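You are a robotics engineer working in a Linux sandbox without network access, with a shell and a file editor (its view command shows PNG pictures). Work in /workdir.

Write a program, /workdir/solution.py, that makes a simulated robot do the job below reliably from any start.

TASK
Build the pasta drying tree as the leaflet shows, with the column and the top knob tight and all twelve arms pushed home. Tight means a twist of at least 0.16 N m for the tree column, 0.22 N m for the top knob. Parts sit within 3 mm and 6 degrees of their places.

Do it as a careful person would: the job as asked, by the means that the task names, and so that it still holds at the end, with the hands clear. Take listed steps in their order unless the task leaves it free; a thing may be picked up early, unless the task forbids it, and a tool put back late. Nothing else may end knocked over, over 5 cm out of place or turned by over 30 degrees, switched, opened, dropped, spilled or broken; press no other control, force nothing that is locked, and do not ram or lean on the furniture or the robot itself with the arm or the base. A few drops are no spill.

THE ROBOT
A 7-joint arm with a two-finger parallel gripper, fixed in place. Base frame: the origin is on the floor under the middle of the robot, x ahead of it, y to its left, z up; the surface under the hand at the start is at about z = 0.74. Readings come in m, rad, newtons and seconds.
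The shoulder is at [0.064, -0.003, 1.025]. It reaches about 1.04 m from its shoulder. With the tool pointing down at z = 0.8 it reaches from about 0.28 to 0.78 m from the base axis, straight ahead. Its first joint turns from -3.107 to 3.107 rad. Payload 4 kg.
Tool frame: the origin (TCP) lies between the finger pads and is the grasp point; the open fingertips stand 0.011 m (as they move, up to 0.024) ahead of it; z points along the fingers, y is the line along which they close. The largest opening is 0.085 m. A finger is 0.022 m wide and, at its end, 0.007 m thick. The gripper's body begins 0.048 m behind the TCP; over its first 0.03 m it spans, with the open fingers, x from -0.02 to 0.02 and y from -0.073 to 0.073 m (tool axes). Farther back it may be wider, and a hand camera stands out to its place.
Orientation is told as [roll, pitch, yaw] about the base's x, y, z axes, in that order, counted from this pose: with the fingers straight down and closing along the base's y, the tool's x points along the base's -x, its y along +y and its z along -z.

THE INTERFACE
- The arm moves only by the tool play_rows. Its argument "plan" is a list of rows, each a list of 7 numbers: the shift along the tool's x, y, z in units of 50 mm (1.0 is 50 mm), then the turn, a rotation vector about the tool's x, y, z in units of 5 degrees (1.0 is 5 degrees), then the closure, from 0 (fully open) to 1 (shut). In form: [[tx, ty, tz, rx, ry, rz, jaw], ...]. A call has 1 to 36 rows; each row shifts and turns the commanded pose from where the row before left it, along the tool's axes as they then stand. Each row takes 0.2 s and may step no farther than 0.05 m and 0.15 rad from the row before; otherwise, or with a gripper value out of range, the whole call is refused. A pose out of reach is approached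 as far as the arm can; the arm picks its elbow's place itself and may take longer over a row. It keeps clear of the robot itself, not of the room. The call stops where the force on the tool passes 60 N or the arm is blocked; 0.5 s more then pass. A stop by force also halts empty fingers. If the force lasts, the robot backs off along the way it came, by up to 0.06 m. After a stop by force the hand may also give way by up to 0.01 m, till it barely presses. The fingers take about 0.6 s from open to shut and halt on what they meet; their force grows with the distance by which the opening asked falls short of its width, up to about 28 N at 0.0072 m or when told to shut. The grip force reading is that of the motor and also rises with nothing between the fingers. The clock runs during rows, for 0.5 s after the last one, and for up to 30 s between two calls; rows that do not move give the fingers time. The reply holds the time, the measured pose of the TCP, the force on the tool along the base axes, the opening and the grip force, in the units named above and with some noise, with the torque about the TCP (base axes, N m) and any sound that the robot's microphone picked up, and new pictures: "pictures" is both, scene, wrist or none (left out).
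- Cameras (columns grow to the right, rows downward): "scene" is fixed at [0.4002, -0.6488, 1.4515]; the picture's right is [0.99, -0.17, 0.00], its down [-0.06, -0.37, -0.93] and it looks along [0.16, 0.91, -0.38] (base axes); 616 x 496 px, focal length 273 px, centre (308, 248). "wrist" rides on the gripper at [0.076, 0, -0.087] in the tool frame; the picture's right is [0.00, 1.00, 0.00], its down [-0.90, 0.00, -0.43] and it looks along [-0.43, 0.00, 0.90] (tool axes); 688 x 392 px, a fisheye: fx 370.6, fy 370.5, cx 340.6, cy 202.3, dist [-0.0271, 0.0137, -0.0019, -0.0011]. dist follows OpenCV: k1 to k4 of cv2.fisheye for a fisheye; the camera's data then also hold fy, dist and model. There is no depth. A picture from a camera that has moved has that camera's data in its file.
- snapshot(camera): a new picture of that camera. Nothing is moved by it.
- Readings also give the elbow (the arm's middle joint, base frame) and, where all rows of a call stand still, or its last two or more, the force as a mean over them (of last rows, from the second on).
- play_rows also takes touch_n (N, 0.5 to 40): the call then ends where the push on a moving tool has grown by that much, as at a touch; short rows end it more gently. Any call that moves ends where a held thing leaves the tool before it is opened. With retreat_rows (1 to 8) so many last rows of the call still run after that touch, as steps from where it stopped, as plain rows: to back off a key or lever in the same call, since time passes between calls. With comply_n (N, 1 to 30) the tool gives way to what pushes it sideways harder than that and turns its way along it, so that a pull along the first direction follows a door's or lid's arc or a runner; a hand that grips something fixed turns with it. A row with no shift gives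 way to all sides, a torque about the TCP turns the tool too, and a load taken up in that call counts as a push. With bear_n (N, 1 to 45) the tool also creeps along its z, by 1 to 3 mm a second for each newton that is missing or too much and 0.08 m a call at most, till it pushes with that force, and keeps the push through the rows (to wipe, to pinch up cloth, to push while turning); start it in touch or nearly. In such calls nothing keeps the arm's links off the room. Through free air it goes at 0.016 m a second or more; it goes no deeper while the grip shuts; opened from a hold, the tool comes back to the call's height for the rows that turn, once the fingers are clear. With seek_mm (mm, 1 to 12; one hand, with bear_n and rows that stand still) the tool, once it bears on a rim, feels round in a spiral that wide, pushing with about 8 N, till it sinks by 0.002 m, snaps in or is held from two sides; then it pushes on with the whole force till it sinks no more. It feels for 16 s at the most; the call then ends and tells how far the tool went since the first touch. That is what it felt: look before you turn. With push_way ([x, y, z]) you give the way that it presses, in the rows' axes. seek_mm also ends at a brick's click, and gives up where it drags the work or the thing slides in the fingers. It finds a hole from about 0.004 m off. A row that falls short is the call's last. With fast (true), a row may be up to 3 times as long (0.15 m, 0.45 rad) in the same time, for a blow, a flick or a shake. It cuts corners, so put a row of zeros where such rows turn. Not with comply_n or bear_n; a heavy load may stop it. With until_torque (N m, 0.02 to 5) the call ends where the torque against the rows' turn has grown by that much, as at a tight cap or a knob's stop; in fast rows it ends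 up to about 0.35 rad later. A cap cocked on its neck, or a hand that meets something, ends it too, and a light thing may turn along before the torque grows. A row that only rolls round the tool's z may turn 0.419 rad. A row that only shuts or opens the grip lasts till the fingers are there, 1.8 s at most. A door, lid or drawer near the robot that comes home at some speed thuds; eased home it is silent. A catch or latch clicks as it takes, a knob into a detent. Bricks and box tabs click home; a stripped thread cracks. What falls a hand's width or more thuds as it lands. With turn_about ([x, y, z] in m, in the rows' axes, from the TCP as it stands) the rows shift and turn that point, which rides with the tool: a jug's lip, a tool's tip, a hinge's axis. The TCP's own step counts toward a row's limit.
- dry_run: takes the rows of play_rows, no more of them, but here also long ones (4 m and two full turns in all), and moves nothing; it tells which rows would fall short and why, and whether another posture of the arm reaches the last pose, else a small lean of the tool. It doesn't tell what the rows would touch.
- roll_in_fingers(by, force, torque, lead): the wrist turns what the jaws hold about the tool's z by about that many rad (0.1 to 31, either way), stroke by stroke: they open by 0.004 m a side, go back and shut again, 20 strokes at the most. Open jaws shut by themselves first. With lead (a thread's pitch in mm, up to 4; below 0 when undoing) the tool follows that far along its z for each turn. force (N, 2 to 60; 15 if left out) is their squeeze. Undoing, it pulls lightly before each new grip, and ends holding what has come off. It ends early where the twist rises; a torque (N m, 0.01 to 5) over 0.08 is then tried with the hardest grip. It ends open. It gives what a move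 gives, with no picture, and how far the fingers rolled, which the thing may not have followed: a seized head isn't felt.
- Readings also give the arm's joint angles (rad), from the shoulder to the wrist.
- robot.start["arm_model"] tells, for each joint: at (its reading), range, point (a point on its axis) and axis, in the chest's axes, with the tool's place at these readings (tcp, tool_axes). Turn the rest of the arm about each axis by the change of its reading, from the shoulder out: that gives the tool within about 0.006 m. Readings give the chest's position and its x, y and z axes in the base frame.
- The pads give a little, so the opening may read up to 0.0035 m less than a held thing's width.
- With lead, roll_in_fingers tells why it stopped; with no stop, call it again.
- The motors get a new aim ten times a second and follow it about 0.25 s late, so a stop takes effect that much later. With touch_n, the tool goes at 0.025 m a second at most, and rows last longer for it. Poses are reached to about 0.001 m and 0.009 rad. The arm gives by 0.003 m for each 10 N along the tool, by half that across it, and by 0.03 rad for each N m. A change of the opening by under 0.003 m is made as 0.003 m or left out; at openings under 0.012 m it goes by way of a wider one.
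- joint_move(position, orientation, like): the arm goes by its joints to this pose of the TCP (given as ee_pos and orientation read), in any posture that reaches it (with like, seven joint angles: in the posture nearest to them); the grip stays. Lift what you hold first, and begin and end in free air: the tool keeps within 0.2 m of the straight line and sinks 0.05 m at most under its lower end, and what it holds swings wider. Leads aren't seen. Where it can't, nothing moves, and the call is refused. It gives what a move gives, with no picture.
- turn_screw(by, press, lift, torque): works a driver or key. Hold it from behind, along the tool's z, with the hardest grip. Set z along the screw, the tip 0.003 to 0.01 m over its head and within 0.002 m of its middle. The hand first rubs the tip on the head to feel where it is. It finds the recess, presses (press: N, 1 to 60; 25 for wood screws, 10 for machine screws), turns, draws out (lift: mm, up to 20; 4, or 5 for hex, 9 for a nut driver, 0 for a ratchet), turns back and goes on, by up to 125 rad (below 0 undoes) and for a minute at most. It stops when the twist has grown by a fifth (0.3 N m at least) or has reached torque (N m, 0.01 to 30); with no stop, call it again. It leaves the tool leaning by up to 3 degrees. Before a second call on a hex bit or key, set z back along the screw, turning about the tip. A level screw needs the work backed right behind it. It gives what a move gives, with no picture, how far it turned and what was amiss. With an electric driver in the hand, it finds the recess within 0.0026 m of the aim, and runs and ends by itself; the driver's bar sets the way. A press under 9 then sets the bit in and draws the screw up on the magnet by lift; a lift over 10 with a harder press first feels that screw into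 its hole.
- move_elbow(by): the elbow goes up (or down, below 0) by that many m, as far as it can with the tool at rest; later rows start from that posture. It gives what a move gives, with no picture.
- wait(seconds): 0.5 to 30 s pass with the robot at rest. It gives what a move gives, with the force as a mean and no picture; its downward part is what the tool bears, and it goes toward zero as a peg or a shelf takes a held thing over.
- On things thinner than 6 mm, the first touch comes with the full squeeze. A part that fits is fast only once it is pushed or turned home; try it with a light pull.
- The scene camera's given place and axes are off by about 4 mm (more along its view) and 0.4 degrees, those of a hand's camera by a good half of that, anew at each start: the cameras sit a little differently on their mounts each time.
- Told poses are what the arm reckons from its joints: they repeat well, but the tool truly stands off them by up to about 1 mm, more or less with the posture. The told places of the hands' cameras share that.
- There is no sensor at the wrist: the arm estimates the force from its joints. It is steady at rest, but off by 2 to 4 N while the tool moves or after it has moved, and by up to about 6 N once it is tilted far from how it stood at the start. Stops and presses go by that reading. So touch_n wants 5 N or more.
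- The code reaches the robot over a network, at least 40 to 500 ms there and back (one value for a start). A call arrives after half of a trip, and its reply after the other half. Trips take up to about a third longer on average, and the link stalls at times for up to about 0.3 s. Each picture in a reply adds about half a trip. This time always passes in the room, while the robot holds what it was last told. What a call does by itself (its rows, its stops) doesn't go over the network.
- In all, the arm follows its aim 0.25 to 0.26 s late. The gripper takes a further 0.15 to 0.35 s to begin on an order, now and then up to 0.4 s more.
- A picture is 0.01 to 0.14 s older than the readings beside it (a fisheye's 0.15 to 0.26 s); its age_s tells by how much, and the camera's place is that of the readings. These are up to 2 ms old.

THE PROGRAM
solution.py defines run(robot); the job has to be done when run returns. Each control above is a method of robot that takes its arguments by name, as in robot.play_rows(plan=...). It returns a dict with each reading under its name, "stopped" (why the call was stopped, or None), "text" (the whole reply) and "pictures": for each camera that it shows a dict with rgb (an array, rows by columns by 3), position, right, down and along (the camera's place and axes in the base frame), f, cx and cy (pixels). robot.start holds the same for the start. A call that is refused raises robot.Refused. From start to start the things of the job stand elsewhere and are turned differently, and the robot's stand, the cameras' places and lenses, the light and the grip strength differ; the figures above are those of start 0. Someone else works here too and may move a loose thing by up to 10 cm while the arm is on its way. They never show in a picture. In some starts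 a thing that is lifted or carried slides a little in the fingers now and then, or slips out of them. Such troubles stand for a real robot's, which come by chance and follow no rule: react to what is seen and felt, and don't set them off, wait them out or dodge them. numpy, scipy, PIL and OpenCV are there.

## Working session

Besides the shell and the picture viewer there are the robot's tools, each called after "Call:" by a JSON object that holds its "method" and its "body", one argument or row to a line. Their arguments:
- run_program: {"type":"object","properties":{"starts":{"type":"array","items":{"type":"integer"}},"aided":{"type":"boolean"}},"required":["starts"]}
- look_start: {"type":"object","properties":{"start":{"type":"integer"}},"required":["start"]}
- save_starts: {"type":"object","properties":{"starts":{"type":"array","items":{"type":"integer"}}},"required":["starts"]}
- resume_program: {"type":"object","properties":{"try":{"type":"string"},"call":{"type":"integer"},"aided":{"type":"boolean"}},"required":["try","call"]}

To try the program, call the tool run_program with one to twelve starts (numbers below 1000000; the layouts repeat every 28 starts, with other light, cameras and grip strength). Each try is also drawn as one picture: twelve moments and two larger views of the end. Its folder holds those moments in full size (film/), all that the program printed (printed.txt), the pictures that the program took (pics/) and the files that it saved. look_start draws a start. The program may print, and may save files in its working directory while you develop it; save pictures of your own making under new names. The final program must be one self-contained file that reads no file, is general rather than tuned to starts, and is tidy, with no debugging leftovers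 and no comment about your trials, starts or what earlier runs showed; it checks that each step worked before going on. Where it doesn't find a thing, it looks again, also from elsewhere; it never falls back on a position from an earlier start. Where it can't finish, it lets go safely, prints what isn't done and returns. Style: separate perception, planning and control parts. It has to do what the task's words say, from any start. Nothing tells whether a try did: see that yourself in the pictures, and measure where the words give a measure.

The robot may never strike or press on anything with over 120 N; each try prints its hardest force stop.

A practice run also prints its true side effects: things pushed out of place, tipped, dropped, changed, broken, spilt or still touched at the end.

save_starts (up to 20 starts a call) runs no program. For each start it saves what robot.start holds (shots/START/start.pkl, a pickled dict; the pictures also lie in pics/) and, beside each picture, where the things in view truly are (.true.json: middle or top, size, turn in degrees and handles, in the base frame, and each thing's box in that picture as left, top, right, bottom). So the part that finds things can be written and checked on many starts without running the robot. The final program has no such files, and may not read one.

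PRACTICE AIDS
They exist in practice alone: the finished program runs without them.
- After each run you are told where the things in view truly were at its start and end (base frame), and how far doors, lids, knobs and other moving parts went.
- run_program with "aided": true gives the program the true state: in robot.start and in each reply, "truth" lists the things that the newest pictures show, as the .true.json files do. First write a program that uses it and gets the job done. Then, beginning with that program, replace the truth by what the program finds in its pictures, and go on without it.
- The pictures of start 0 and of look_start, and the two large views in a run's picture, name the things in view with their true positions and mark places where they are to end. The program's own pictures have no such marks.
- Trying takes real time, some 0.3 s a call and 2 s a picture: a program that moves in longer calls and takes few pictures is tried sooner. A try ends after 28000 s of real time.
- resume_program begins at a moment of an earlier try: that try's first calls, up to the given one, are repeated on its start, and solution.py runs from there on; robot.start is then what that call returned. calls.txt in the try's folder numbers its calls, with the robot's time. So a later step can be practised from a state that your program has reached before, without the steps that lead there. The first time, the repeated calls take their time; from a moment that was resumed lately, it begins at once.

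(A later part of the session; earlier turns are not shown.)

```bash
cd /workdir && cat src/30_finding.py
```

```text
# ======================================================================================
# Perception: finding things on the table
# ======================================================================================

class TopView:
    """The colour maps of several views, laid on level grids over an upright box."""

    def __init__(self, views, area, cell):
        self.views, self.area, self.cell = views, area, cell
        xs, ys = (np.arange(-half, half, cell) for half in area.half[:2])
        self.places = area.pose.world(np.stack([*np.meshgrid(xs, ys), np.zeros((len(ys), len(xs)))], -1))
        self.lookups = {}

    def lookup(self, z):
        """For each view: its pixel for each cell, whether it shows it, and from how far aside."""
        if z not in self.lookups:
            pts = np.dstack([self.places[..., :2], np.full(self.places.shape[:2], z)])
            self.lookups[z] = []
            for view in self.views:
                pixels, eye = view.project(pts), view.pose.p
                shown = view.read("usable", pixels) > 0.99
                self.lookups[z].append((pixels, shown, (level_distance(pts, eye) / (eye[2] - z)).astype(np.float32)))
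        return self.lookups[z]

    def layer(self, name, z, spread=0.3):
        """A map at height z; a small spread prefers the views that look straight down."""
        total, weight = 0.0, 1e-9
        for view, (pixels, shown, aside) in zip(self.views, self.lookup(z)):
            share = shown * (aside < 1.8) / (1 + (aside / spread) ** 4)
            total, weight = total + share * view.read(name, pixels), weight + share
        return (total / weight).astype(np.float32)

    def cells(self, length):
        return max(1, int(round(length / self.cell)))

    def ring_mean(self, layer, inner, outer):
        steps = np.arange(-self.cells(outer), self.cells(outer) + 1) * self.cell
        radius = np.hypot(*np.meshgrid(steps, steps))
        kernel = ((radius >= inner) & (radius <= outer)).astype(np.float32)
        return cv2.filter2D(layer, -1, kernel / kernel.sum())

    def box_mean(self, layer, length, width, along=0.0, across=0.0):
        """Means over boxes whose length runs along the rows, so far off each cell."""
        mean = cv2.blur(layer, (self.cells(length) | 1, self.cells(width) | 1))
        return np.roll(mean, (-round(across / self.cell), -round(along / self.cell)), (0, 1))

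    def best_turn(self, layer, measure, turns):
        """For each cell the best score of measure over the turns, and the bearing of that turn."""
        size = layer.shape[::-1]
        best, best_turn = np.full(layer.shape, -9, np.float32), np.zeros(layer.shape)
        for turn in turns:
            canvas = np.abs(about(2, turn)[:2, :2]) @ size + self.cells(0.06)
            warp = cv2.getRotationMatrix2D((size[0] / 2, size[1] / 2), np.degrees(turn), 1)
            warp[:, 2] += (canvas - size) / 2
            score = measure(cv2.warpAffine(layer, warp, tuple(canvas.astype(int))))
            score = cv2.warpAffine(score, warp, size, flags=cv2.INTER_LINEAR | cv2.WARP_INVERSE_MAP)
            best_turn[score > best] = turn
            best = np.maximum(best, score)
        return best, best_turn + bearing(self.area.pose.R[:, 0])

    def rectangles(self, layer, length, width, step):
        """For each cell how well a rectangle round it is filled and its rim is empty, and its bearing."""
        def filled(turned):
            sides = sum(self.box_mean(turned, length, 0.015, across=s * (width / 2 + 0.008)) for s in (-1, 1))
            ends = sum(self.box_mean(turned, 0.015, width, along=s * (length / 2 + 0.008)) for s in (-1, 1))
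            return self.box_mean(turned, length, width) - 0.08 * (sides + ends)

        return self.best_turn(layer, filled, np.radians(np.arange(0, 180, step)))

    def peaks(self, score, least, apart):
        """Cells of the local maxima, best first."""
        top = (score >= least) & (score == ndimage.maximum_filter(score, self.cells(2 * apart) | 1))
        chosen = []
        for cell in sorted(zip(*np.nonzero(top)), key=lambda c: -score[c]):
            if all(level_distance(self.places[cell], self.places[other]) > apart for other in chosen):
                chosen.append(cell)
        return chosen


def table_points(views, shoulder):
    """The places round the robot at which the views show bare table."""
    top = TopView(views, Box(upright(at_height(shoulder, TABLE_Z)), np.array([1.2, 1.2, 0])), 0.006)
    bare = ndimage.binary_opening(top.layer("table", TABLE_Z) > 0.5, iterations=2)
    return top.places[bare]


def find_table(views, shoulder):
    """The table top as a flat box whose x points away from the robot."""
    pts = table_points(views, shoulder) - at_height(shoulder, TABLE_Z)
    if len(pts) < 3000:
        raise Trouble("the table was not found")
    bins = np.arange(-1.5, 1.5, 0.006)

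    def counts(angle):
        return ndimage.gaussian_filter1d(np.histogram(pts @ heading(angle), bins)[0].astype(float), 1)

    angles = bearing(pts.mean(0)) + np.radians(np.arange(-45, 45, 0.5))
    yaw = max(angles, key=lambda angle: np.diff(counts(angle)).max())
    spans = [bins[:-1][c > 0.25 * c.max()][[0, -1]] + (0, 0.006) for c in (counts(yaw), counts(yaw + np.pi / 2))]
    frame = upright(at_height(shoulder, TABLE_Z), yaw)
    return Box(upright(frame.world([*np.mean(spans, 1), 0]), yaw), np.array([*np.ptp(spans, axis=1) / 2, 0]))


def find_leaflet(views, table):
    """The leaning board as a thin box whose x points away from its printed face, or None."""
    top = TopView(views, table, 0.004)

    def bottom_edge(white):
        behind = top.box_mean(white, 0.02, LEAFLET_WIDTH - 0.02, along=0.012)
        before = top.box_mean(white, 0.012, LEAFLET_WIDTH - 0.02, along=-0.008)
        beside = sum(top.box_mean(white, 0.012, 0.03, 0.008, side * (LEAFLET_WIDTH / 2 + 0.02)) for side in (-1, 1))
        return behind - before - 0.1 * beside

    score, yaw = top.best_turn(top.layer("white", TABLE_Z + 0.003), bottom_edge, np.radians(np.arange(-60, 61, 1.5)))
    for cell in top.peaks(score, 0.4, 0.2):
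        foot = Pose(top.places[cell], about(2, yaw[cell]) @ about(1, LEAFLET_LEAN))
        half = np.array([0.004, LEAFLET_WIDTH / 2 + 0.01, LEAFLET_HEIGHT / 2 + 0.005])
        return Box(foot @ upright((0.002, 0, LEAFLET_HEIGHT / 2)), half)
    return None


def find_racks(views, table):
    """The footprints of the racks as flat boxes whose x runs along the rails."""
    top = TopView(views, table, 0.003)
    score, yaw = top.rectangles(top.layer("wood", TABLE_Z + 0.012), RACK_LENGTH, RACK_WIDTH, 1.5)
    return [Box(upright(top.places[cell], yaw[cell]), np.array([RACK_LENGTH / 2, RACK_WIDTH / 2, 0]))
            for cell in top.peaks(score, 0.65, 0.14)]


class Finder:
    """Finds the parts that stand or lie on the table in some views."""

    def __init__(self, views, scene):
        self.views, self.scene = [view.without(scene.screens()) for view in views], scene
        self.top = TopView(self.views, Box(scene.table.pose, scene.table.half + 0.04), 0.002)
        self.on_table = scene.table.covers(self.top.places)
        self.off_racks = np.ones_like(self.on_table)
        for rack in scene.racks:
            self.off_racks &= ~rack.covers(self.top.places, 0.005)

    def near_views(self, part):
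        """The few views that show the most of a part from nearest by."""
        shares = [(view.shows(part.core()).mean(), view) for view in self.views]
        shares.sort(key=lambda pair: np.linalg.norm(pair[1].pose.p - part.middle) / (0.5 + pair[0]))
        return [view for share, view in shares if share > 0.3][:3]

    def confirmed(self, guesses, ways, least):
        """The guesses that fit edges."""
        parts = [fitted_lengthwise(guess, ways, views) for guess in guesses if (views := self.near_views(guess))]
        return self.distinct([part for part in parts if part.support >= least])

    @staticmethod
    def distinct(parts):
        """The parts, best first, without those that lie over or under a better one."""
        kept = []
        for part in sorted(parts, key=lambda p: -p.support):
            gaps = [np.sort(k.distance(part.core() * (1, 1, 0) + k.middle[2] * UP))[2] for k in kept]
            if min(gaps, default=1) > 0.001:
                kept.append(part)
        return kept

    def standing(self, kind, least=0.6):
        top = self.top
        if kind is COLUMN:
            wood = np.mean([top.layer("wood", TABLE_Z + z, 1.5) for z in (0.01, 0.06, 0.11)], 0)
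            score = top.ring_mean(wood, 0, 0.012) * self.off_racks - 0.3 * top.ring_mean(wood, 0.035, 0.05)
        else:
            layer = top.layer(kind.colour, TABLE_Z + 0.7 * kind.profile[-1][0])
            score = top.ring_mean(layer, 0.006, 0.9 * kind.radius) - top.ring_mean(layer, kind.radius + 0.005, kind.radius + 0.011)
        cells = top.peaks(score * self.on_table, 0.45, kind.radius)[:8]
        guesses = [Part(kind, upright(at_height(top.places[cell], TABLE_Z))) for cell in cells]
        return self.confirmed(guesses, lambda _: sliding(0.006), least)

    def strays(self, kind):
        """Parts that have fallen: they may lie on their side, lean on something, or stand on a rack or the base."""
        top, width = self.top, 2 * np.median([radius for _, radius in kind.profile])
        score, yaw = top.rectangles(top.layer(kind.colour, TABLE_Z + width / 2), kind.profile[-1][0], width, 6)
        cells = top.peaks(score * self.on_table * (self.off_racks | (kind.colour != "wood")), 0.45, width)[:5]
        raised, tipped = [], []
        for cell in cells:
            ground = self.scene.ground(top.places[cell])
            raised += [Part(kind, upright(ground))]
            tipped += [lying(kind, ground, yaw[cell] + k * np.pi / 4) for k in range(4 if kind.reversible else 8)]
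        tipped = self.confirmed(raised + tipped, lambda part: floating(part, (0.006, 0.006, 0.003), 0.12), 0.55)
        return (self.confirmed(raised, lambda _: sliding(0.006), 0.6)
                + [replace(part, support=part.support - (0.2 if part.standing else 0.07)) for part in tipped])

    def all_of(self, kind, wanted):
        if kind is ARM:
            return self.arms()
        parts = self.standing(kind)
        sure = sum(part.support > (0.8 if kind.colour == "wood" else 0.95) for part in parts)
        return parts if sure >= wanted else self.distinct(parts + self.strays(kind))

    def arms(self):
        top, guesses = self.top, []

        def bar(lit):
            centre = top.box_mean(lit, 0.006, 0.006)
            flanks = np.maximum(np.roll(lit, top.cells(0.008), 0), np.roll(lit, -top.cells(0.008), 0))
            ridge = ramp((centre - top.box_mean(flanks, 0.006, 0.002)) / (centre + 30), 0.0, 0.14).astype(np.float32)
            beyond = sum(top.box_mean(ridge, 0.01, 0.002, along=s * (ARM.length / 2 + 0.008)) for s in (-1, 1))
            return top.box_mean(ridge, ARM.length - 0.004, 0.002) - 0.08 * beyond

        for height, where in ((ARM.radius, self.on_table), (RACK_HEIGHT, ~self.off_racks)):
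            score, yaw = top.best_turn(top.layer("lit wood", TABLE_Z + height), bar, np.radians(np.arange(0, 180, 3)))
            for cell in top.peaks(score * where, 0.45, 0.009)[:40]:
                guesses += self.resting(top.places[cell], yaw[cell])
        arms = self.confirmed([arm for arm in guesses if not self.scene.is_rail(arm)],
                              lambda arm: floating(arm, (0.006, 0.006, 0.003), 0.04), 0.4)
        arms = [laid_down(arm, views) for arm in arms if arm.middle[2] > TABLE_Z and (views := self.near_views(arm))]
        return [arm for arm in arms if not self.scene.is_rail(arm) and self.scene.table.covers(arm.middle, -0.012)]

    def resting(self, middle, yaw):
        """Guesses of how an arm seen at this place rests: on the table, on a rack, or across its edge."""
        ends = middle + np.outer((-1, 1), ARM.length / 2 * heading(yaw))
        spots = np.linspace(*ends, 9)
        raised = np.any([rack.covers(spots, 0.008) for rack in self.scene.racks] + [self.scene.on_base(spots)], 0)
        low, plate, high = ARM.radius, ARM.radius + RACK_FLOOR, RACK_HEIGHT
        heights = [(low, low)]
        if raised[:4].any() and raised[5:].any():
            heights = [(high, high), (plate, plate), (plate, high + 0.006), (high + 0.006, plate)]
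        elif raised.any():
            heights += [(low, h)[::1 if raised[5:].any() else -1] for h in (plate, high + 0.004, high + 0.016)]
        pairs = [ends * (1, 1, 0) + np.outer(TABLE_Z + np.array(pair), UP) for pair in heights]
        return [Part(ARM, Pose(one, axes_along(other - one))) for one, other in pairs]


@dataclass
class Scene:
    """All that is known about the room: the fixed things, the tree so far and the loose parts."""
    shoulder: np.ndarray
    table: Box = None
    leaflet: Box = None
    racks: list = field(default_factory=list)
    base: Part = None
    mounted: list = field(default_factory=list)     # support stays 0 until a part has been seen on the tree
    loose: list = field(default_factory=list)
    misses: list = field(default_factory=list)      # where a part was seen but could not be picked up

    def trust(self, part):
        return part.support - 0.25 * sum(np.linalg.norm(miss - part.middle) < 0.012 for miss in self.misses)

    def of_kind(self, kind):
        return [part for part in self.loose if part.kind is kind]

    def built(self, *kinds):
        return [part for part in self.mounted if part.kind in kinds]

    def arms_of(self, hub):
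        return [arm for arm in self.built(ARM) if abs(arm.pose.p[2] - hub.middle[2]) < HUB.length / 2]

    def free_holes(self, hub):
        arms = self.arms_of(hub)
        return [hole for hole in hole_poses(hub.pose) if all(arm.pose.axis @ hole.axis < 0.7 for arm in arms)]

    def protrusion(self, arm):
        """How much further out a mounted arm ends than one that is home."""
        return level_distance(arm.reversed().p, self.base.pose.p) - HOLE_BOTTOM - ARM.length

    def is_rail(self, arm):
        """Whether what was taken for an arm is the rail of a rack."""
        for rack in self.racks:
            ends = rack.pose.local([arm.pose.p, arm.reversed().p])
            along, across, _ = np.abs(ends.mean(0))
            if abs(across - RAIL_OFFSET) < 0.009 and np.ptp(ends[:, 1]) < 0.025 and along < RACK_LENGTH / 2 + 0.02:
                return True
        return False

    def on_base(self, pts):
        return level_distance(pts, self.base.pose.p) < BASE.radius if self.base else np.zeros(len(pts), bool)

    def ground(self, point):
        """The point under this one on which a part would rest."""
        on_rack = any(rack.covers(point) for rack in self.racks)
        return at_height(point, TABLE_Z + (BASE_HEIGHT if self.on_base(point[None])[0] else RACK_FLOOR * on_rack))

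    def on_axis(self, z):
        return at_height(self.base.pose.p, z)

    def move_tree(self, shift=(0.0, 0.0), turn=0.0):
        centre = self.base.pose.p
        for part in [self.base] + self.mounted:
            part.pose = part.pose.turned(centre, turn * UP).shifted(at_height(shift, 0))

    def screens(self):
        """The tall things, which hide the table behind them; but not the leaflet's foot, where a part may lie."""
        return self.mounted + ([replace(self.leaflet, pose=self.leaflet.pose.advanced(0.025))] if self.leaflet else [])

    def near_edge(self):
        """The drop at the table's edge on the robot's side, as an obstacle for parts."""
        return Wall(self.table.pose.world(-self.table.half * (1, 0, 0)), self.table.pose.R[:, 0])

    def grounds(self):
        """What parts lie on; fingers may come very near to it."""
        floors = [Box(rack.pose, rack.half + RACK_FLOOR * UP) for rack in self.racks]
        return [Wall(TABLE_Z * UP, UP)] + floors

    def fixtures(self):
        """The robot's body, the leaflet, and the walls that may stand past the table's ends and far edge."""
        pose, half = self.table.pose, self.table.half
        walls = [Wall(pose.world(half * way), -pose.R @ way) for way in np.array([(1, 0, 0), (0, 1, 0), (0, -1, 0)])]
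        robot = Box(upright(at_height(self.shoulder, TABLE_Z)), np.array([0.05, 0.05, 0.34]))
        return walls + [robot] + ([self.leaflet] if self.leaflet else [])

    def uprights(self, *without):
        """All obstacles but the grounds and the parts named."""
        rails = [Box(rack.pose @ upright((0, side * RAIL_OFFSET, 0)), np.array([RACK_LENGTH / 2, 0.007, RACK_HEIGHT]))
                 for rack in self.racks for side in (-1, 1)]
        parts = [part for part in [self.base] + self.mounted + self.loose if part and part not in without]
        return self.fixtures() + rails + parts

    def obstacles(self, *without):
        return self.grounds() + self.uprights(*without)
```

```bash
cd /workdir && cat src/20_views.py
```

```text
# ======================================================================================
# Perception: pictures and colours
# ======================================================================================

def tints(rgb):
    """Yellowness and redness as logarithms of channel ratios, and the brightness."""
    logs = np.log(rgb + 4.0)
    return logs[..., 1] - logs[..., 2], logs[..., 0] - logs[..., 1], rgb.mean(-1)


class HandCamera:
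    """What holds for all pictures of the hand camera: its mounting error and its colour cast."""

    def __init__(self):
        self.mount = upright(np.zeros(3))
        self.table_tint = None

    def learn_tint(self, pictures):
        """Takes the colour of the table, the bluest large thing in view, as the reference."""
        pixels = np.vstack([cv2.blur(p["rgb"], (3, 3))[::3, ::3].reshape(-1, 3) for p in pictures])
        yellow, red, light = tints(pixels[pixels.max(1) < 250].astype(np.float32))
        warmth = np.where(light > 85, yellow + red, np.nan)
        table = warmth < np.nanpercentile(warmth, 12) + 0.09
        self.table_tint = float(np.median(yellow[table])), float(np.median(red[table]))


class View:
    """A picture of the hand camera, with the maps of its colours."""

    def __init__(self, camera, picture, opening):
        self.camera, self.picture = camera, picture
        self.told = Pose(np.array(picture["position"], float),
                         np.array([picture[name] for name in ("right", "down", "along")], float).T)
        self.focal = picture["f"]
        self.rgb = cv2.GaussianBlur(picture["rgb"].astype(np.float32), (0, 0), 0.6)
        self.maps = self.classify()
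        self.maps["usable"] = self.beside_fingers(opening)

    @property
    def pose(self):
        return self.told @ self.camera.mount

    def classify(self):
        yellow, red, light = tints(self.rgb)
        yellow, red = yellow - self.camera.table_tint[0], red - self.camera.table_tint[1]
        warm, green, shade = yellow + red, (yellow - red) / 2, ramp(light, 75, 45)
        wood = ramp(yellow, 0.2, 0.3) * ramp(red, 0.52, 0.46) * ramp(red, 0.0, 0.08) * ramp(light, 40, 60)
        brown = ramp(red + 0.2 * shade, 0.38, 0.48) * ramp(yellow + 0.1 * shade, 0.18, 0.28) * ramp(light, 190, 160)
        return {
            "table": ramp(warm, 0.17, 0.11) * ramp(green, 0.055, 0.035) * ramp(light, 50, 70),
            "white": ramp(warm, 0.10, 0.16) * ramp(yellow, 0.30, 0.22) * ramp(light, 120, 160),
            "wood": wood,
            "lit wood": wood * light,
            "brown": brown,
            "timber": np.maximum(wood, brown),
            "green": ramp(red, -0.05, -0.13) * ramp(yellow, 0.08, 0.16),
            "light": light,
            "rgb": self.rgb,
            "look": np.dstack([yellow, red, 0.35 * np.log(light + 20)]),
        }

    def beside_fingers(self, opening):
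        """1 for the pixels that the fingers and their links do not hide."""
        mask = np.ones(self.rgb.shape[:2], np.float32)
        tip, inner = fingertip_reach(opening), opening / 2
        axes = about(1, -0.445) @ about(2, np.pi / 2)
        camera = Pose(CAMERA_PLACE, axes) @ self.camera.mount
        pad = (0.012, (-0.0015, 0.009), (0.001, -0.04))
        back = (0.012, (0.0, 0.015), (-0.017, -0.04))
        joint = (0.02, (0.001, 0.017), (-0.037, -0.06))
        link = (0.02, (0.001, 0.033), (-0.047, -0.06))
        knuckle = (0.02, (0.001, 0.05), (-0.057, -0.066))
        for side, (depth, across, along) in itertools.product((-1, 1), (pad, back, joint, link, knuckle)):
            corners = np.array(list(itertools.product((-depth, 0, depth), across, along))) + (0, inner, tip)
            pixels = self.pixels(camera.local(corners * (1, side, 1)))
            cv2.fillConvexPoly(mask, cv2.convexHull(np.round(pixels).astype(np.int32)), 0.0)
        mask[[0, -1]] = mask[:, [0, -1]] = 0
        return mask

    def without(self, shapes):
        """This view with the pixels that the shapes take up marked as unusable."""
        other, mask = copy.copy(self), self.maps["usable"].copy()
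        for points in itertools.chain(*(shape.hulls() for shape in shapes)):
            cv2.fillConvexPoly(mask, cv2.convexHull(np.round(self.project(points)).astype(np.int32)), 0.0)
        other.maps = {**self.maps, "usable": mask}
        return other

    def pixels(self, local):
        """Where points in the camera's axes show in the fisheye picture."""
        p = self.picture
        off = np.maximum(np.hypot(local[..., 0], local[..., 1]), 1e-9)
        angle = np.minimum(np.arctan2(off, local[..., 2]), 1.4)
        scale = angle * np.polyval([*p["dist"][::-1], 1.0], angle ** 2) / off
        return np.stack([p["cx"] + p["f"] * scale * local[..., 0], p["cy"] + p["fy"] * scale * local[..., 1]], -1)

    def project(self, pts):
        return self.pixels(self.pose.local(pts)).astype(np.float32)

    def read(self, name, pixels):
        """A map's values at a two-dimensional array of pixels; 0 outside the picture."""
        return cv2.remap(self.maps[name], pixels, None, cv2.INTER_LINEAR)

    def shows(self, pts):
        return self.read("usable", self.project(np.reshape(pts, (1, -1, 3))))[0] > 0.99


# ======================================================================================
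# Perception: fitting the outlines of parts
# ======================================================================================

def silhouette(kind, eye):
    """Points on the outline of a part seen from eye, and the outward directions; in its frame."""
    profile = np.array([(kind.profile[0][0], 0), *kind.profile, (kind.profile[-1][0], 0)])
    steps = np.diff(profile, axis=0)
    faces = unit(np.c_[steps[:, 0], -steps[:, 1]])
    round_ = heading(np.linspace(0, 2 * np.pi, max(28, int(kind.radius / 0.0007)), endpoint=False))
    points, outward = [], []
    for (height, radius), before, after in zip(profile[1:-1], faces, faces[1:]):
        rim = radius * round_ + height * UP
        one, two = (face[0] * round_ + face[1] * UP for face in (before, after))
        across = unit(np.cross(np.cross(UP, round_), eye - rim))
        on_edge = dot(one, eye - rim) * dot(two, eye - rim) < 0
        points.append(rim[on_edge])
        outward.append((across * np.sign(dot(across, one + two))[:, None])[on_edge])
    for start, step, (out, up) in zip(profile[1:-2], steps[1:-1], faces[1:-1]):
        count = int(np.hypot(*step) / max(0.002, kind.length / 70))
        height, radius = (start + np.outer((np.arange(count) + 0.5) / max(count, 1), step)).T
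        cosine = (radius - up / out * (eye[2] - height)) / max(np.hypot(eye[0], eye[1]), 1e-6)
        real = np.abs(cosine) < 1
        for side in (-1, 1):
            radial = heading(bearing(eye) + side * np.arccos(cosine[real]))
            points.append(radius[real, None] * radial + height[real, None] * UP)
            outward.append(out * radial + up * UP)
    points, outward = np.vstack(points), np.vstack(outward)
    free = ~ray_meets(kind, eye, points + 0.0007 * outward)
    return points[free], outward[free]


def ray_meets(kind, eye, through):
    """Whether the rays from eye through these points meet the part; in its frame."""
    heights, radii = np.array(kind.profile).T
    ray = through - eye
    nearest = -(ray[:, :2] @ eye[:2]) / np.maximum(dot(ray[:, :2], ray[:, :2]), 1e-12)
    rise = np.where(np.abs(ray[:, 2:]) < 1e-9, 1e-9, ray[:, 2:])
    probes = eye + np.c_[nearest, (heights - eye[2]) / rise][..., None] * ray[:, None]
    within = np.abs(probes[..., 2] - (heights[0] + heights[-1]) / 2) <= np.ptp(heights) / 2 + 1e-6
    return np.any(within & (np.hypot(probes[..., 0], probes[..., 1]) < np.interp(probes[..., 2], heights, radii)), 1)


@dataclass
class Edges:
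    """Outline points of a part in one view, and how many pixels further out an edge was found."""
    view: View
    points: np.ndarray
    outward: np.ndarray
    offset: np.ndarray
    strength: np.ndarray

    @property
    def pixel_size(self):
        return np.linalg.norm(self.points - self.view.pose.p, axis=1) / self.view.focal

    @property
    def hits(self):
        """For each point, how well it lies on an edge."""
        return self.strength * ramp(np.abs(self.offset) - 0.0004 / self.pixel_size, 1.6, 0.9)


def find_edges(part, view, window):
    """Looks for the part's edge within window of where its outline should be; None if out of view."""
    eye = view.pose.p
    points, outward = silhouette(part.kind, part.pose.local(eye))
    points, outward = part.pose.world(points), outward @ part.pose.R.T
    shown = view.shows(points) if len(points) else []
    if np.sum(shown) < 8:
        return None
    points, outward = points[shown], outward[shown]
    size = np.linalg.norm(points - eye, axis=1) / view.focal
    reach = max(2.5, window / np.median(size))
    steps = np.arange(-np.ceil(reach) - 3, np.ceil(reach) + 3.1, 0.5)
    pixels = view.project(points[:, None] + steps[:, None] * (size[:, None] * outward)[:, None])
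    look, rgb, own, usable = (view.read(name, pixels) for name in ("look", "rgb", part.kind.colour, "usable"))
    change, slope = (np.linalg.norm(values[:, 7:-3] - values[:, 3:-7], axis=-1) for values in (look, rgb))
    inside = np.maximum(own[:, :-10], own[:, 2:-8])
    response = change * inside * (1 - 0.5 * own[:, 10:]) * (usable[:, :-10] * usable[:, 10:] > 0.99)
    steps = steps[5:-5]
    best = np.clip(np.argmax(response * np.exp(-0.6 * (steps / reach) ** 2), 1), 1, len(steps) - 2)
    rows, near = np.arange(len(points))[:, None], np.clip(best[:, None] + np.arange(-4, 5), 0, len(steps) - 1)
    peak = slope[rows, near]
    peak = np.maximum(peak - 0.6 * peak.max(1, keepdims=True), 1e-9)
    offset = dot(peak, steps[near]) / peak.sum(1)
    return Edges(view, points, outward, offset, ramp(response[rows[:, 0], best], 0.015, 0.06))


def support(part, views):
    """The share of the outline that lies on edges; for an arm, of each of its stretches as well."""
    found = [edges for view in views if (edges := find_edges(part, view, 0)) is not None]
    if not found:
        return 0.0
    hits = np.concatenate([edges.hits for edges in found])
    if part.kind is not ARM:
        return float(hits.mean())
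    stretch = np.digitize(part.pose.local(np.vstack([e.points for e in found]))[:, 2], (0.002, 0.03, 0.13, 0.158))
    means = [hits[stretch == i].mean() for i, least in enumerate((6, 16, 16, 16, 6)) if np.sum(stretch == i) >= least]
    return float(min(hits.mean(), 0.25 + min(means, default=0.0)))


def freedom(shifts=(), turns=()):
    """The ways in which a fit may move a thing: columns of (shift, turn), each one deviation long."""
    return np.array([[*s, 0, 0, 0] for s in shifts] + [[0, 0, 0, *t] for t in turns], float).reshape(-1, 6).T


def sliding(deviation):
    return freedom(deviation * np.eye(3)[:2])


def floating(part, shift, tilt):
    return freedom(np.diag(np.broadcast_to(shift, 3)), np.broadcast_to(tilt, 2)[:, None] * part.pose.R.T[:2])


class OutlineFit:
    """Moves parts, and on request the camera's mount, until their outlines lie on edges."""

    MOUNT_FREEDOM = freedom(np.diag((0.002, 0.002, 0.006)), 0.004 * np.eye(3))
    EDGE_NOISE, INDEPENDENT_POINTS = 0.5, 12

    def __init__(self, parts, freedoms, views, calibrate=False):
        self.parts, self.views, self.camera = parts, views, views[0].camera
        self.freedoms = list(freedoms) + [self.MOUNT_FREEDOM if calibrate else freedom()]
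        ends = np.cumsum([0] + [f.shape[1] for f in self.freedoms])
        self.slots = [slice(a, b) for a, b in zip(ends, ends[1:])]
        self.moved = np.zeros(ends[-1] + len(parts))
        self.swell = ends[-1]

    def run(self, window):
        for scale in (1, 0.7, 0.4, 0.2, 0, 0):
            found = [(i, edges) for i, part in enumerate(self.parts) for view in self.views
                     if (edges := find_edges(part, view, scale * window)) is not None]
            if not found:
                break
            self.apply(self.solve(found, scale * window))
        for part in self.parts:
            part.support = support(part, self.views)

    def solve(self, found, window):
        """The robust least-squares step, in deviations, towards the edges."""
        rows, offsets, weights, spreads = [], [], [], []
        for i, edges in found:
            eye, count = edges.view.pose, len(edges.points)
            slope = edges.outward / edges.pixel_size[:, None]
            row = np.zeros((count, len(self.moved)))
            row[:, self.slots[i]] = np.c_[slope, np.cross(edges.points - self.parts[i].middle, slope)] @ self.freedoms[i]
            row[:, self.slots[-1]] = -np.c_[slope @ eye.R, np.cross(edges.points - eye.p, slope) @ eye.R] @ self.freedoms[-1]
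            row[:, self.swell + i] = self.EDGE_NOISE
            rows.append(row)
            offsets.append(edges.offset - self.EDGE_NOISE * self.moved[self.swell + i])
            weights.append(edges.strength * min(1, self.INDEPENDENT_POINTS / count) / self.EDGE_NOISE ** 2)
            spreads.append(np.maximum(0.8, 0.4 * window / edges.pixel_size))
        rows, offsets, weights, spreads = map(np.concatenate, (rows, offsets, weights, spreads))
        step = np.zeros(len(self.moved))
        for slack in (3, 2, 1, 1, 1):
            weighted = rows.T * (weights / (1 + ((offsets - rows @ step) / (slack * spreads)) ** 2) ** 2)
            step = np.linalg.solve(weighted @ rows + np.eye(len(step)), weighted @ offsets - self.moved)
        return step

    def apply(self, step):
        self.moved += step
        twists = [f @ step[slot] for f, slot in zip(self.freedoms, self.slots)]
        for part, twist in zip(self.parts, twists):
            part.pose = part.pose.turned(part.middle, twist[3:]).shifted(twist[:3])
        self.camera.mount = self.camera.mount @ Pose(twists[-1][:3], turn_matrix(twists[-1][3:]))


def fitted(part, ways, views, window):
    """A copy of the part, fitted to the views."""
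    part = replace(part)
    OutlineFit([part], [ways], views).run(window)
    return part


def anywhere(deviation):
    return freedom(np.diag((deviation, deviation, 0.5 * deviation)))


def sighted(part, views, least, trust=0.9):
    """The level shift of an upright part that the views show, or None if none shows it near its place.

    A view from the side is only believed across its line of sight.
    """
    weights, pulls = [], []
    for view in views:
        found = fitted(part, anywhere(0.003), [view], 0.006)
        shift, sight = found.pose.p - part.pose.p, unit(part.middle - view.pose.p)
        trace("   sighted", part.kind.name, found.support, np.array([shift @ unit(np.cross(UP, sight)), shift @ sight, shift[2]]) * 1e3)
        if found.support >= least and np.linalg.norm(shift) < 0.008:
            across = unit(np.cross(UP, sight))
            onward = np.cross(across, UP)
            weights.append(np.outer(across, across) + sight[2] ** 8 * np.outer(onward, onward))
            pulls.append(weights[-1] @ (shift - sight * shift[2] / min(sight[2], -0.5)))
    return np.linalg.solve(sum(weights) + (1 / trust - 1) * np.eye(3), sum(pulls)) if weights else None


def hinged(part, hinge, shifts, turns):
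    """The freedom of a part to shift, and to turn about a point."""
    turns = np.array(turns)
    return np.c_[freedom(shifts), np.c_[np.cross(turns, part.middle - hinge), turns].T]


def best_fit(guesses, ways, views, window, good):
    """The fit of the first guess, unless that is not good and the fit of another one is clearly better."""
    best = None
    for guess in guesses:
        found = fitted(guess, ways(guess), views, window)
        if best is None or found.support > best.support + 0.1:
            best = found
        if best.support >= good:
            break
    return best


def lengthwise_shift(arm, views, reach=0.08, step=0.002):
    """How far to slide an arm along itself onto the stretch that has its colour and its side edges."""
    marks = np.arange(-reach, ARM.length + reach, step)
    bar = Part(replace(ARM, profile=((marks[0], ARM.radius), (marks[-1], ARM.radius))), arm.pose)
    core, evidence = arm.pose.world(np.outer(marks, UP)), np.zeros(len(marks))
    for view in views:
        evidence -= 2 * view.shows(core) * (1 - view.read("wood", view.project(core[None]))[0])
        if edges := find_edges(bar, view, 0):
            np.add.at(evidence, np.argmin(np.abs(arm.pose.local(edges.points)[:, 2:] - marks), 1), edges.hits - 0.3)
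    totals = np.convolve(evidence, np.ones(round(ARM.length / step)), "valid")
    shifts = marks[:len(totals)]
    return shifts[np.argmax(totals - 60 * np.abs(shifts))]


def fitted_lengthwise(part, ways, views):
    """A fitted copy of the part; an arm whose sides fit but not its ends is tried further along as well."""
    first = fitted(part, ways(part), views, 0.006)
    if part.kind is ARM and 0.24 < first.support < 0.7 and abs(shift := lengthwise_shift(first, views)) > 0.004:
        second = fitted(replace(first, pose=first.pose.advanced(shift)), ways(first), views, 0.005)
        return second if second.support > first.support - 0.15 else first
    return first


def seen_in_hand(part, tool, view):
    """A held part as the view shows it: it may sit aside with the pads, and slide or tip between them."""
    side, across, forward = tool.R.T
    pads = tool.advanced(0.018).p
    if part.kind is ARM:
        shifts = [0.001 * across, 0.002 * part.pose.axis, 0.0008 * np.cross(across, part.pose.axis)]
        turns = [0.02 * across, 0.005 * np.cross(across, part.pose.axis)]
        slips = itertools.product(np.outer((0, -0.006, 0.006), part.pose.axis), (0, -0.06, 0.06, -0.14, 0.14, -0.25, 0.25))
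    else:
        shifts, turns = [0.001 * across, 0.002 * side, 0.002 * forward], [0.01 * across]
        slips = itertools.product(np.outer((0, -0.007, -0.014), part.pose.axis), (0, -0.12, 0.12))
    guesses = [replace(part, pose=part.pose.turned(pads, tip * across).shifted(slide)) for slide, tip in slips]
    found = best_fit(guesses, lambda guess: hinged(guess, pads, shifts, turns), [view], 0.005,
                     0.7 if part.kind is ARM else 0.4)
    if part.kind is not ARM:
        sight = unit(part.pose.advanced(0.012).p - view.pose.p)
        found.pose = found.pose.shifted(-sight * np.clip((found.pose.p - part.pose.p) @ sight, -0.002, 0.002))
    return found


def seen_in_hole(hole, views):
    """The arm that hangs in a hole, given by the pose of a level arm that is fully in; it may stand out."""
    way, mouth = hole.axis, hole.advanced(HUB.radius - HOLE_BOTTOM).p
    side = np.cross(UP, way)
    guesses = [hanging(hole.advanced(out), swing) for out in (0, 0.006, 0.012) for swing in (0, -0.05, 0.05)]
    shifts, turns = [0.003 * way, 0.001 * side, 0.0007 * UP], [0.03 * UP, 0.012 * side]
    return best_fit(guesses, lambda guess: hinged(guess, mouth, shifts, turns), views, 0.005, 0.6)


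def laid_down(arm, views):
    """The arm laid level on one of the usual rests, if that fits the views about as well as its own pose."""
    rests = TABLE_Z + np.array([ARM.radius, ARM.radius + RACK_FLOOR, RACK_HEIGHT])
    ends = np.maximum([arm.pose.p[2], arm.reversed().p[2]], rests[0])
    rest = rests[np.argmin(np.abs(rests - ends.mean()))]
    if np.abs(ends - rest).max() < 0.004:
        pose = holding(ARM.length / 2 * UP, at_height(arm.middle, rest), axes_along(at_height(arm.pose.axis, 0)))
        level = fitted(Part(ARM, pose), freedom(0.003 * np.eye(3)[:2], [0.03 * UP]), views, 0.003)
        if level.support > arm.support - 0.15:
            return level
    one, other = at_height(arm.pose.p, ends[0]), at_height(arm.reversed().p, ends[1])
    return replace(arm, pose=Pose(one, axes_along(other - one)))


def seen_lying(part, views):
    """A lying part as the views show it."""
    found = fitted_lengthwise(part, lambda guess: floating(guess, (0.005, 0.005, 0.003), 0.04), views)
    return laid_down(found, views) if part.kind is ARM else found


def hole_contrast(hub, view, angles, rise=0.0, width=0.3):
    """How much darker it is just inside than just outside the rims of holes at these angles round a hub.

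    Also returns how well the view shows each of these places.
    """
    around, rings = np.linspace(0, 2 * np.pi, 24, endpoint=False), []
    for radius in HOLE_RADIUS * np.array([1 - width, 1 + width]):
        side = HUB.radius * heading(angles[:, None] + np.arcsin(radius * np.cos(around) / HUB.radius))
        pixels = view.project(hub.pose.world(side + (HUB.length / 2 + rise + radius * np.sin(around))[:, None] * UP))
        rings.append((np.log(view.read("light", pixels) + 6), view.read("usable", pixels) > 0.99))
    shown = rings[0][1] & rings[1][1]
    contrast = (np.clip(rings[1][0] - rings[0][0], -0.6, 0.6) * shown).sum(1) / (shown.sum(1) + 1e-9)
    facing = dot(heading(angles), unit(hub.pose.local(view.pose.p) - HUB.radius * heading(angles)))
    return contrast, ramp(facing, 0.15, 0.8) * ramp(shown.mean(1), 0.6, 1.0)


def summit(score):
    """Weights that pick out the top of a score."""
    return np.maximum(score - 0.8 * score.max(), 1e-12)


def hole_yaw(hub, views):
    """The turn about the hub's axis that brings its x onto a side hole, and the holes' contrast."""
    angles = np.radians(np.arange(0, 360, 0.5))
    total, weight = np.zeros(len(angles)), np.zeros(len(angles))
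    for view in views:
        seen_there = fitted(hub, anywhere(0.0015), [view], 0.003)
        contrast, seen = hole_contrast(seen_there, view, angles, width=0.15)
        total, weight = total + seen * contrast, weight + seen
    contrast = total.reshape(4, -1).sum(0) / (weight.reshape(4, -1).sum(0) + 0.2)
    return float(np.angle(summit(contrast) @ np.exp(4j * angles[:len(contrast)])) / 4), float(contrast.max())


def hole_offset(hub, way, view):
    """By what turn round the hub and what rise the hole that faces this way is off its place, or None."""
    turns, rises = np.radians(np.arange(-12, 12.1, 0.5)), np.arange(-0.004, 0.0041, 0.0004)
    angles = bearing(way @ hub.pose.R) + turns
    contrast, seen = np.array([hole_contrast(hub, view, angles, rise, 0.12) for rise in rises]).transpose(1, 0, 2)
    best = np.unravel_index(np.argmax(contrast * (seen > 0)), contrast.shape)
    trace("   hole", contrast[best], seen[best], np.degrees(turns[best[1]]), rises[best[0]] * 1e3)
    if contrast[best] < 0.2 or seen[best] < 0.4:
        return None
    weights = summit(contrast * (seen > 0))
    return np.average(turns, weights=weights.sum(0)), np.average(rises, weights=weights.sum(1))
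```

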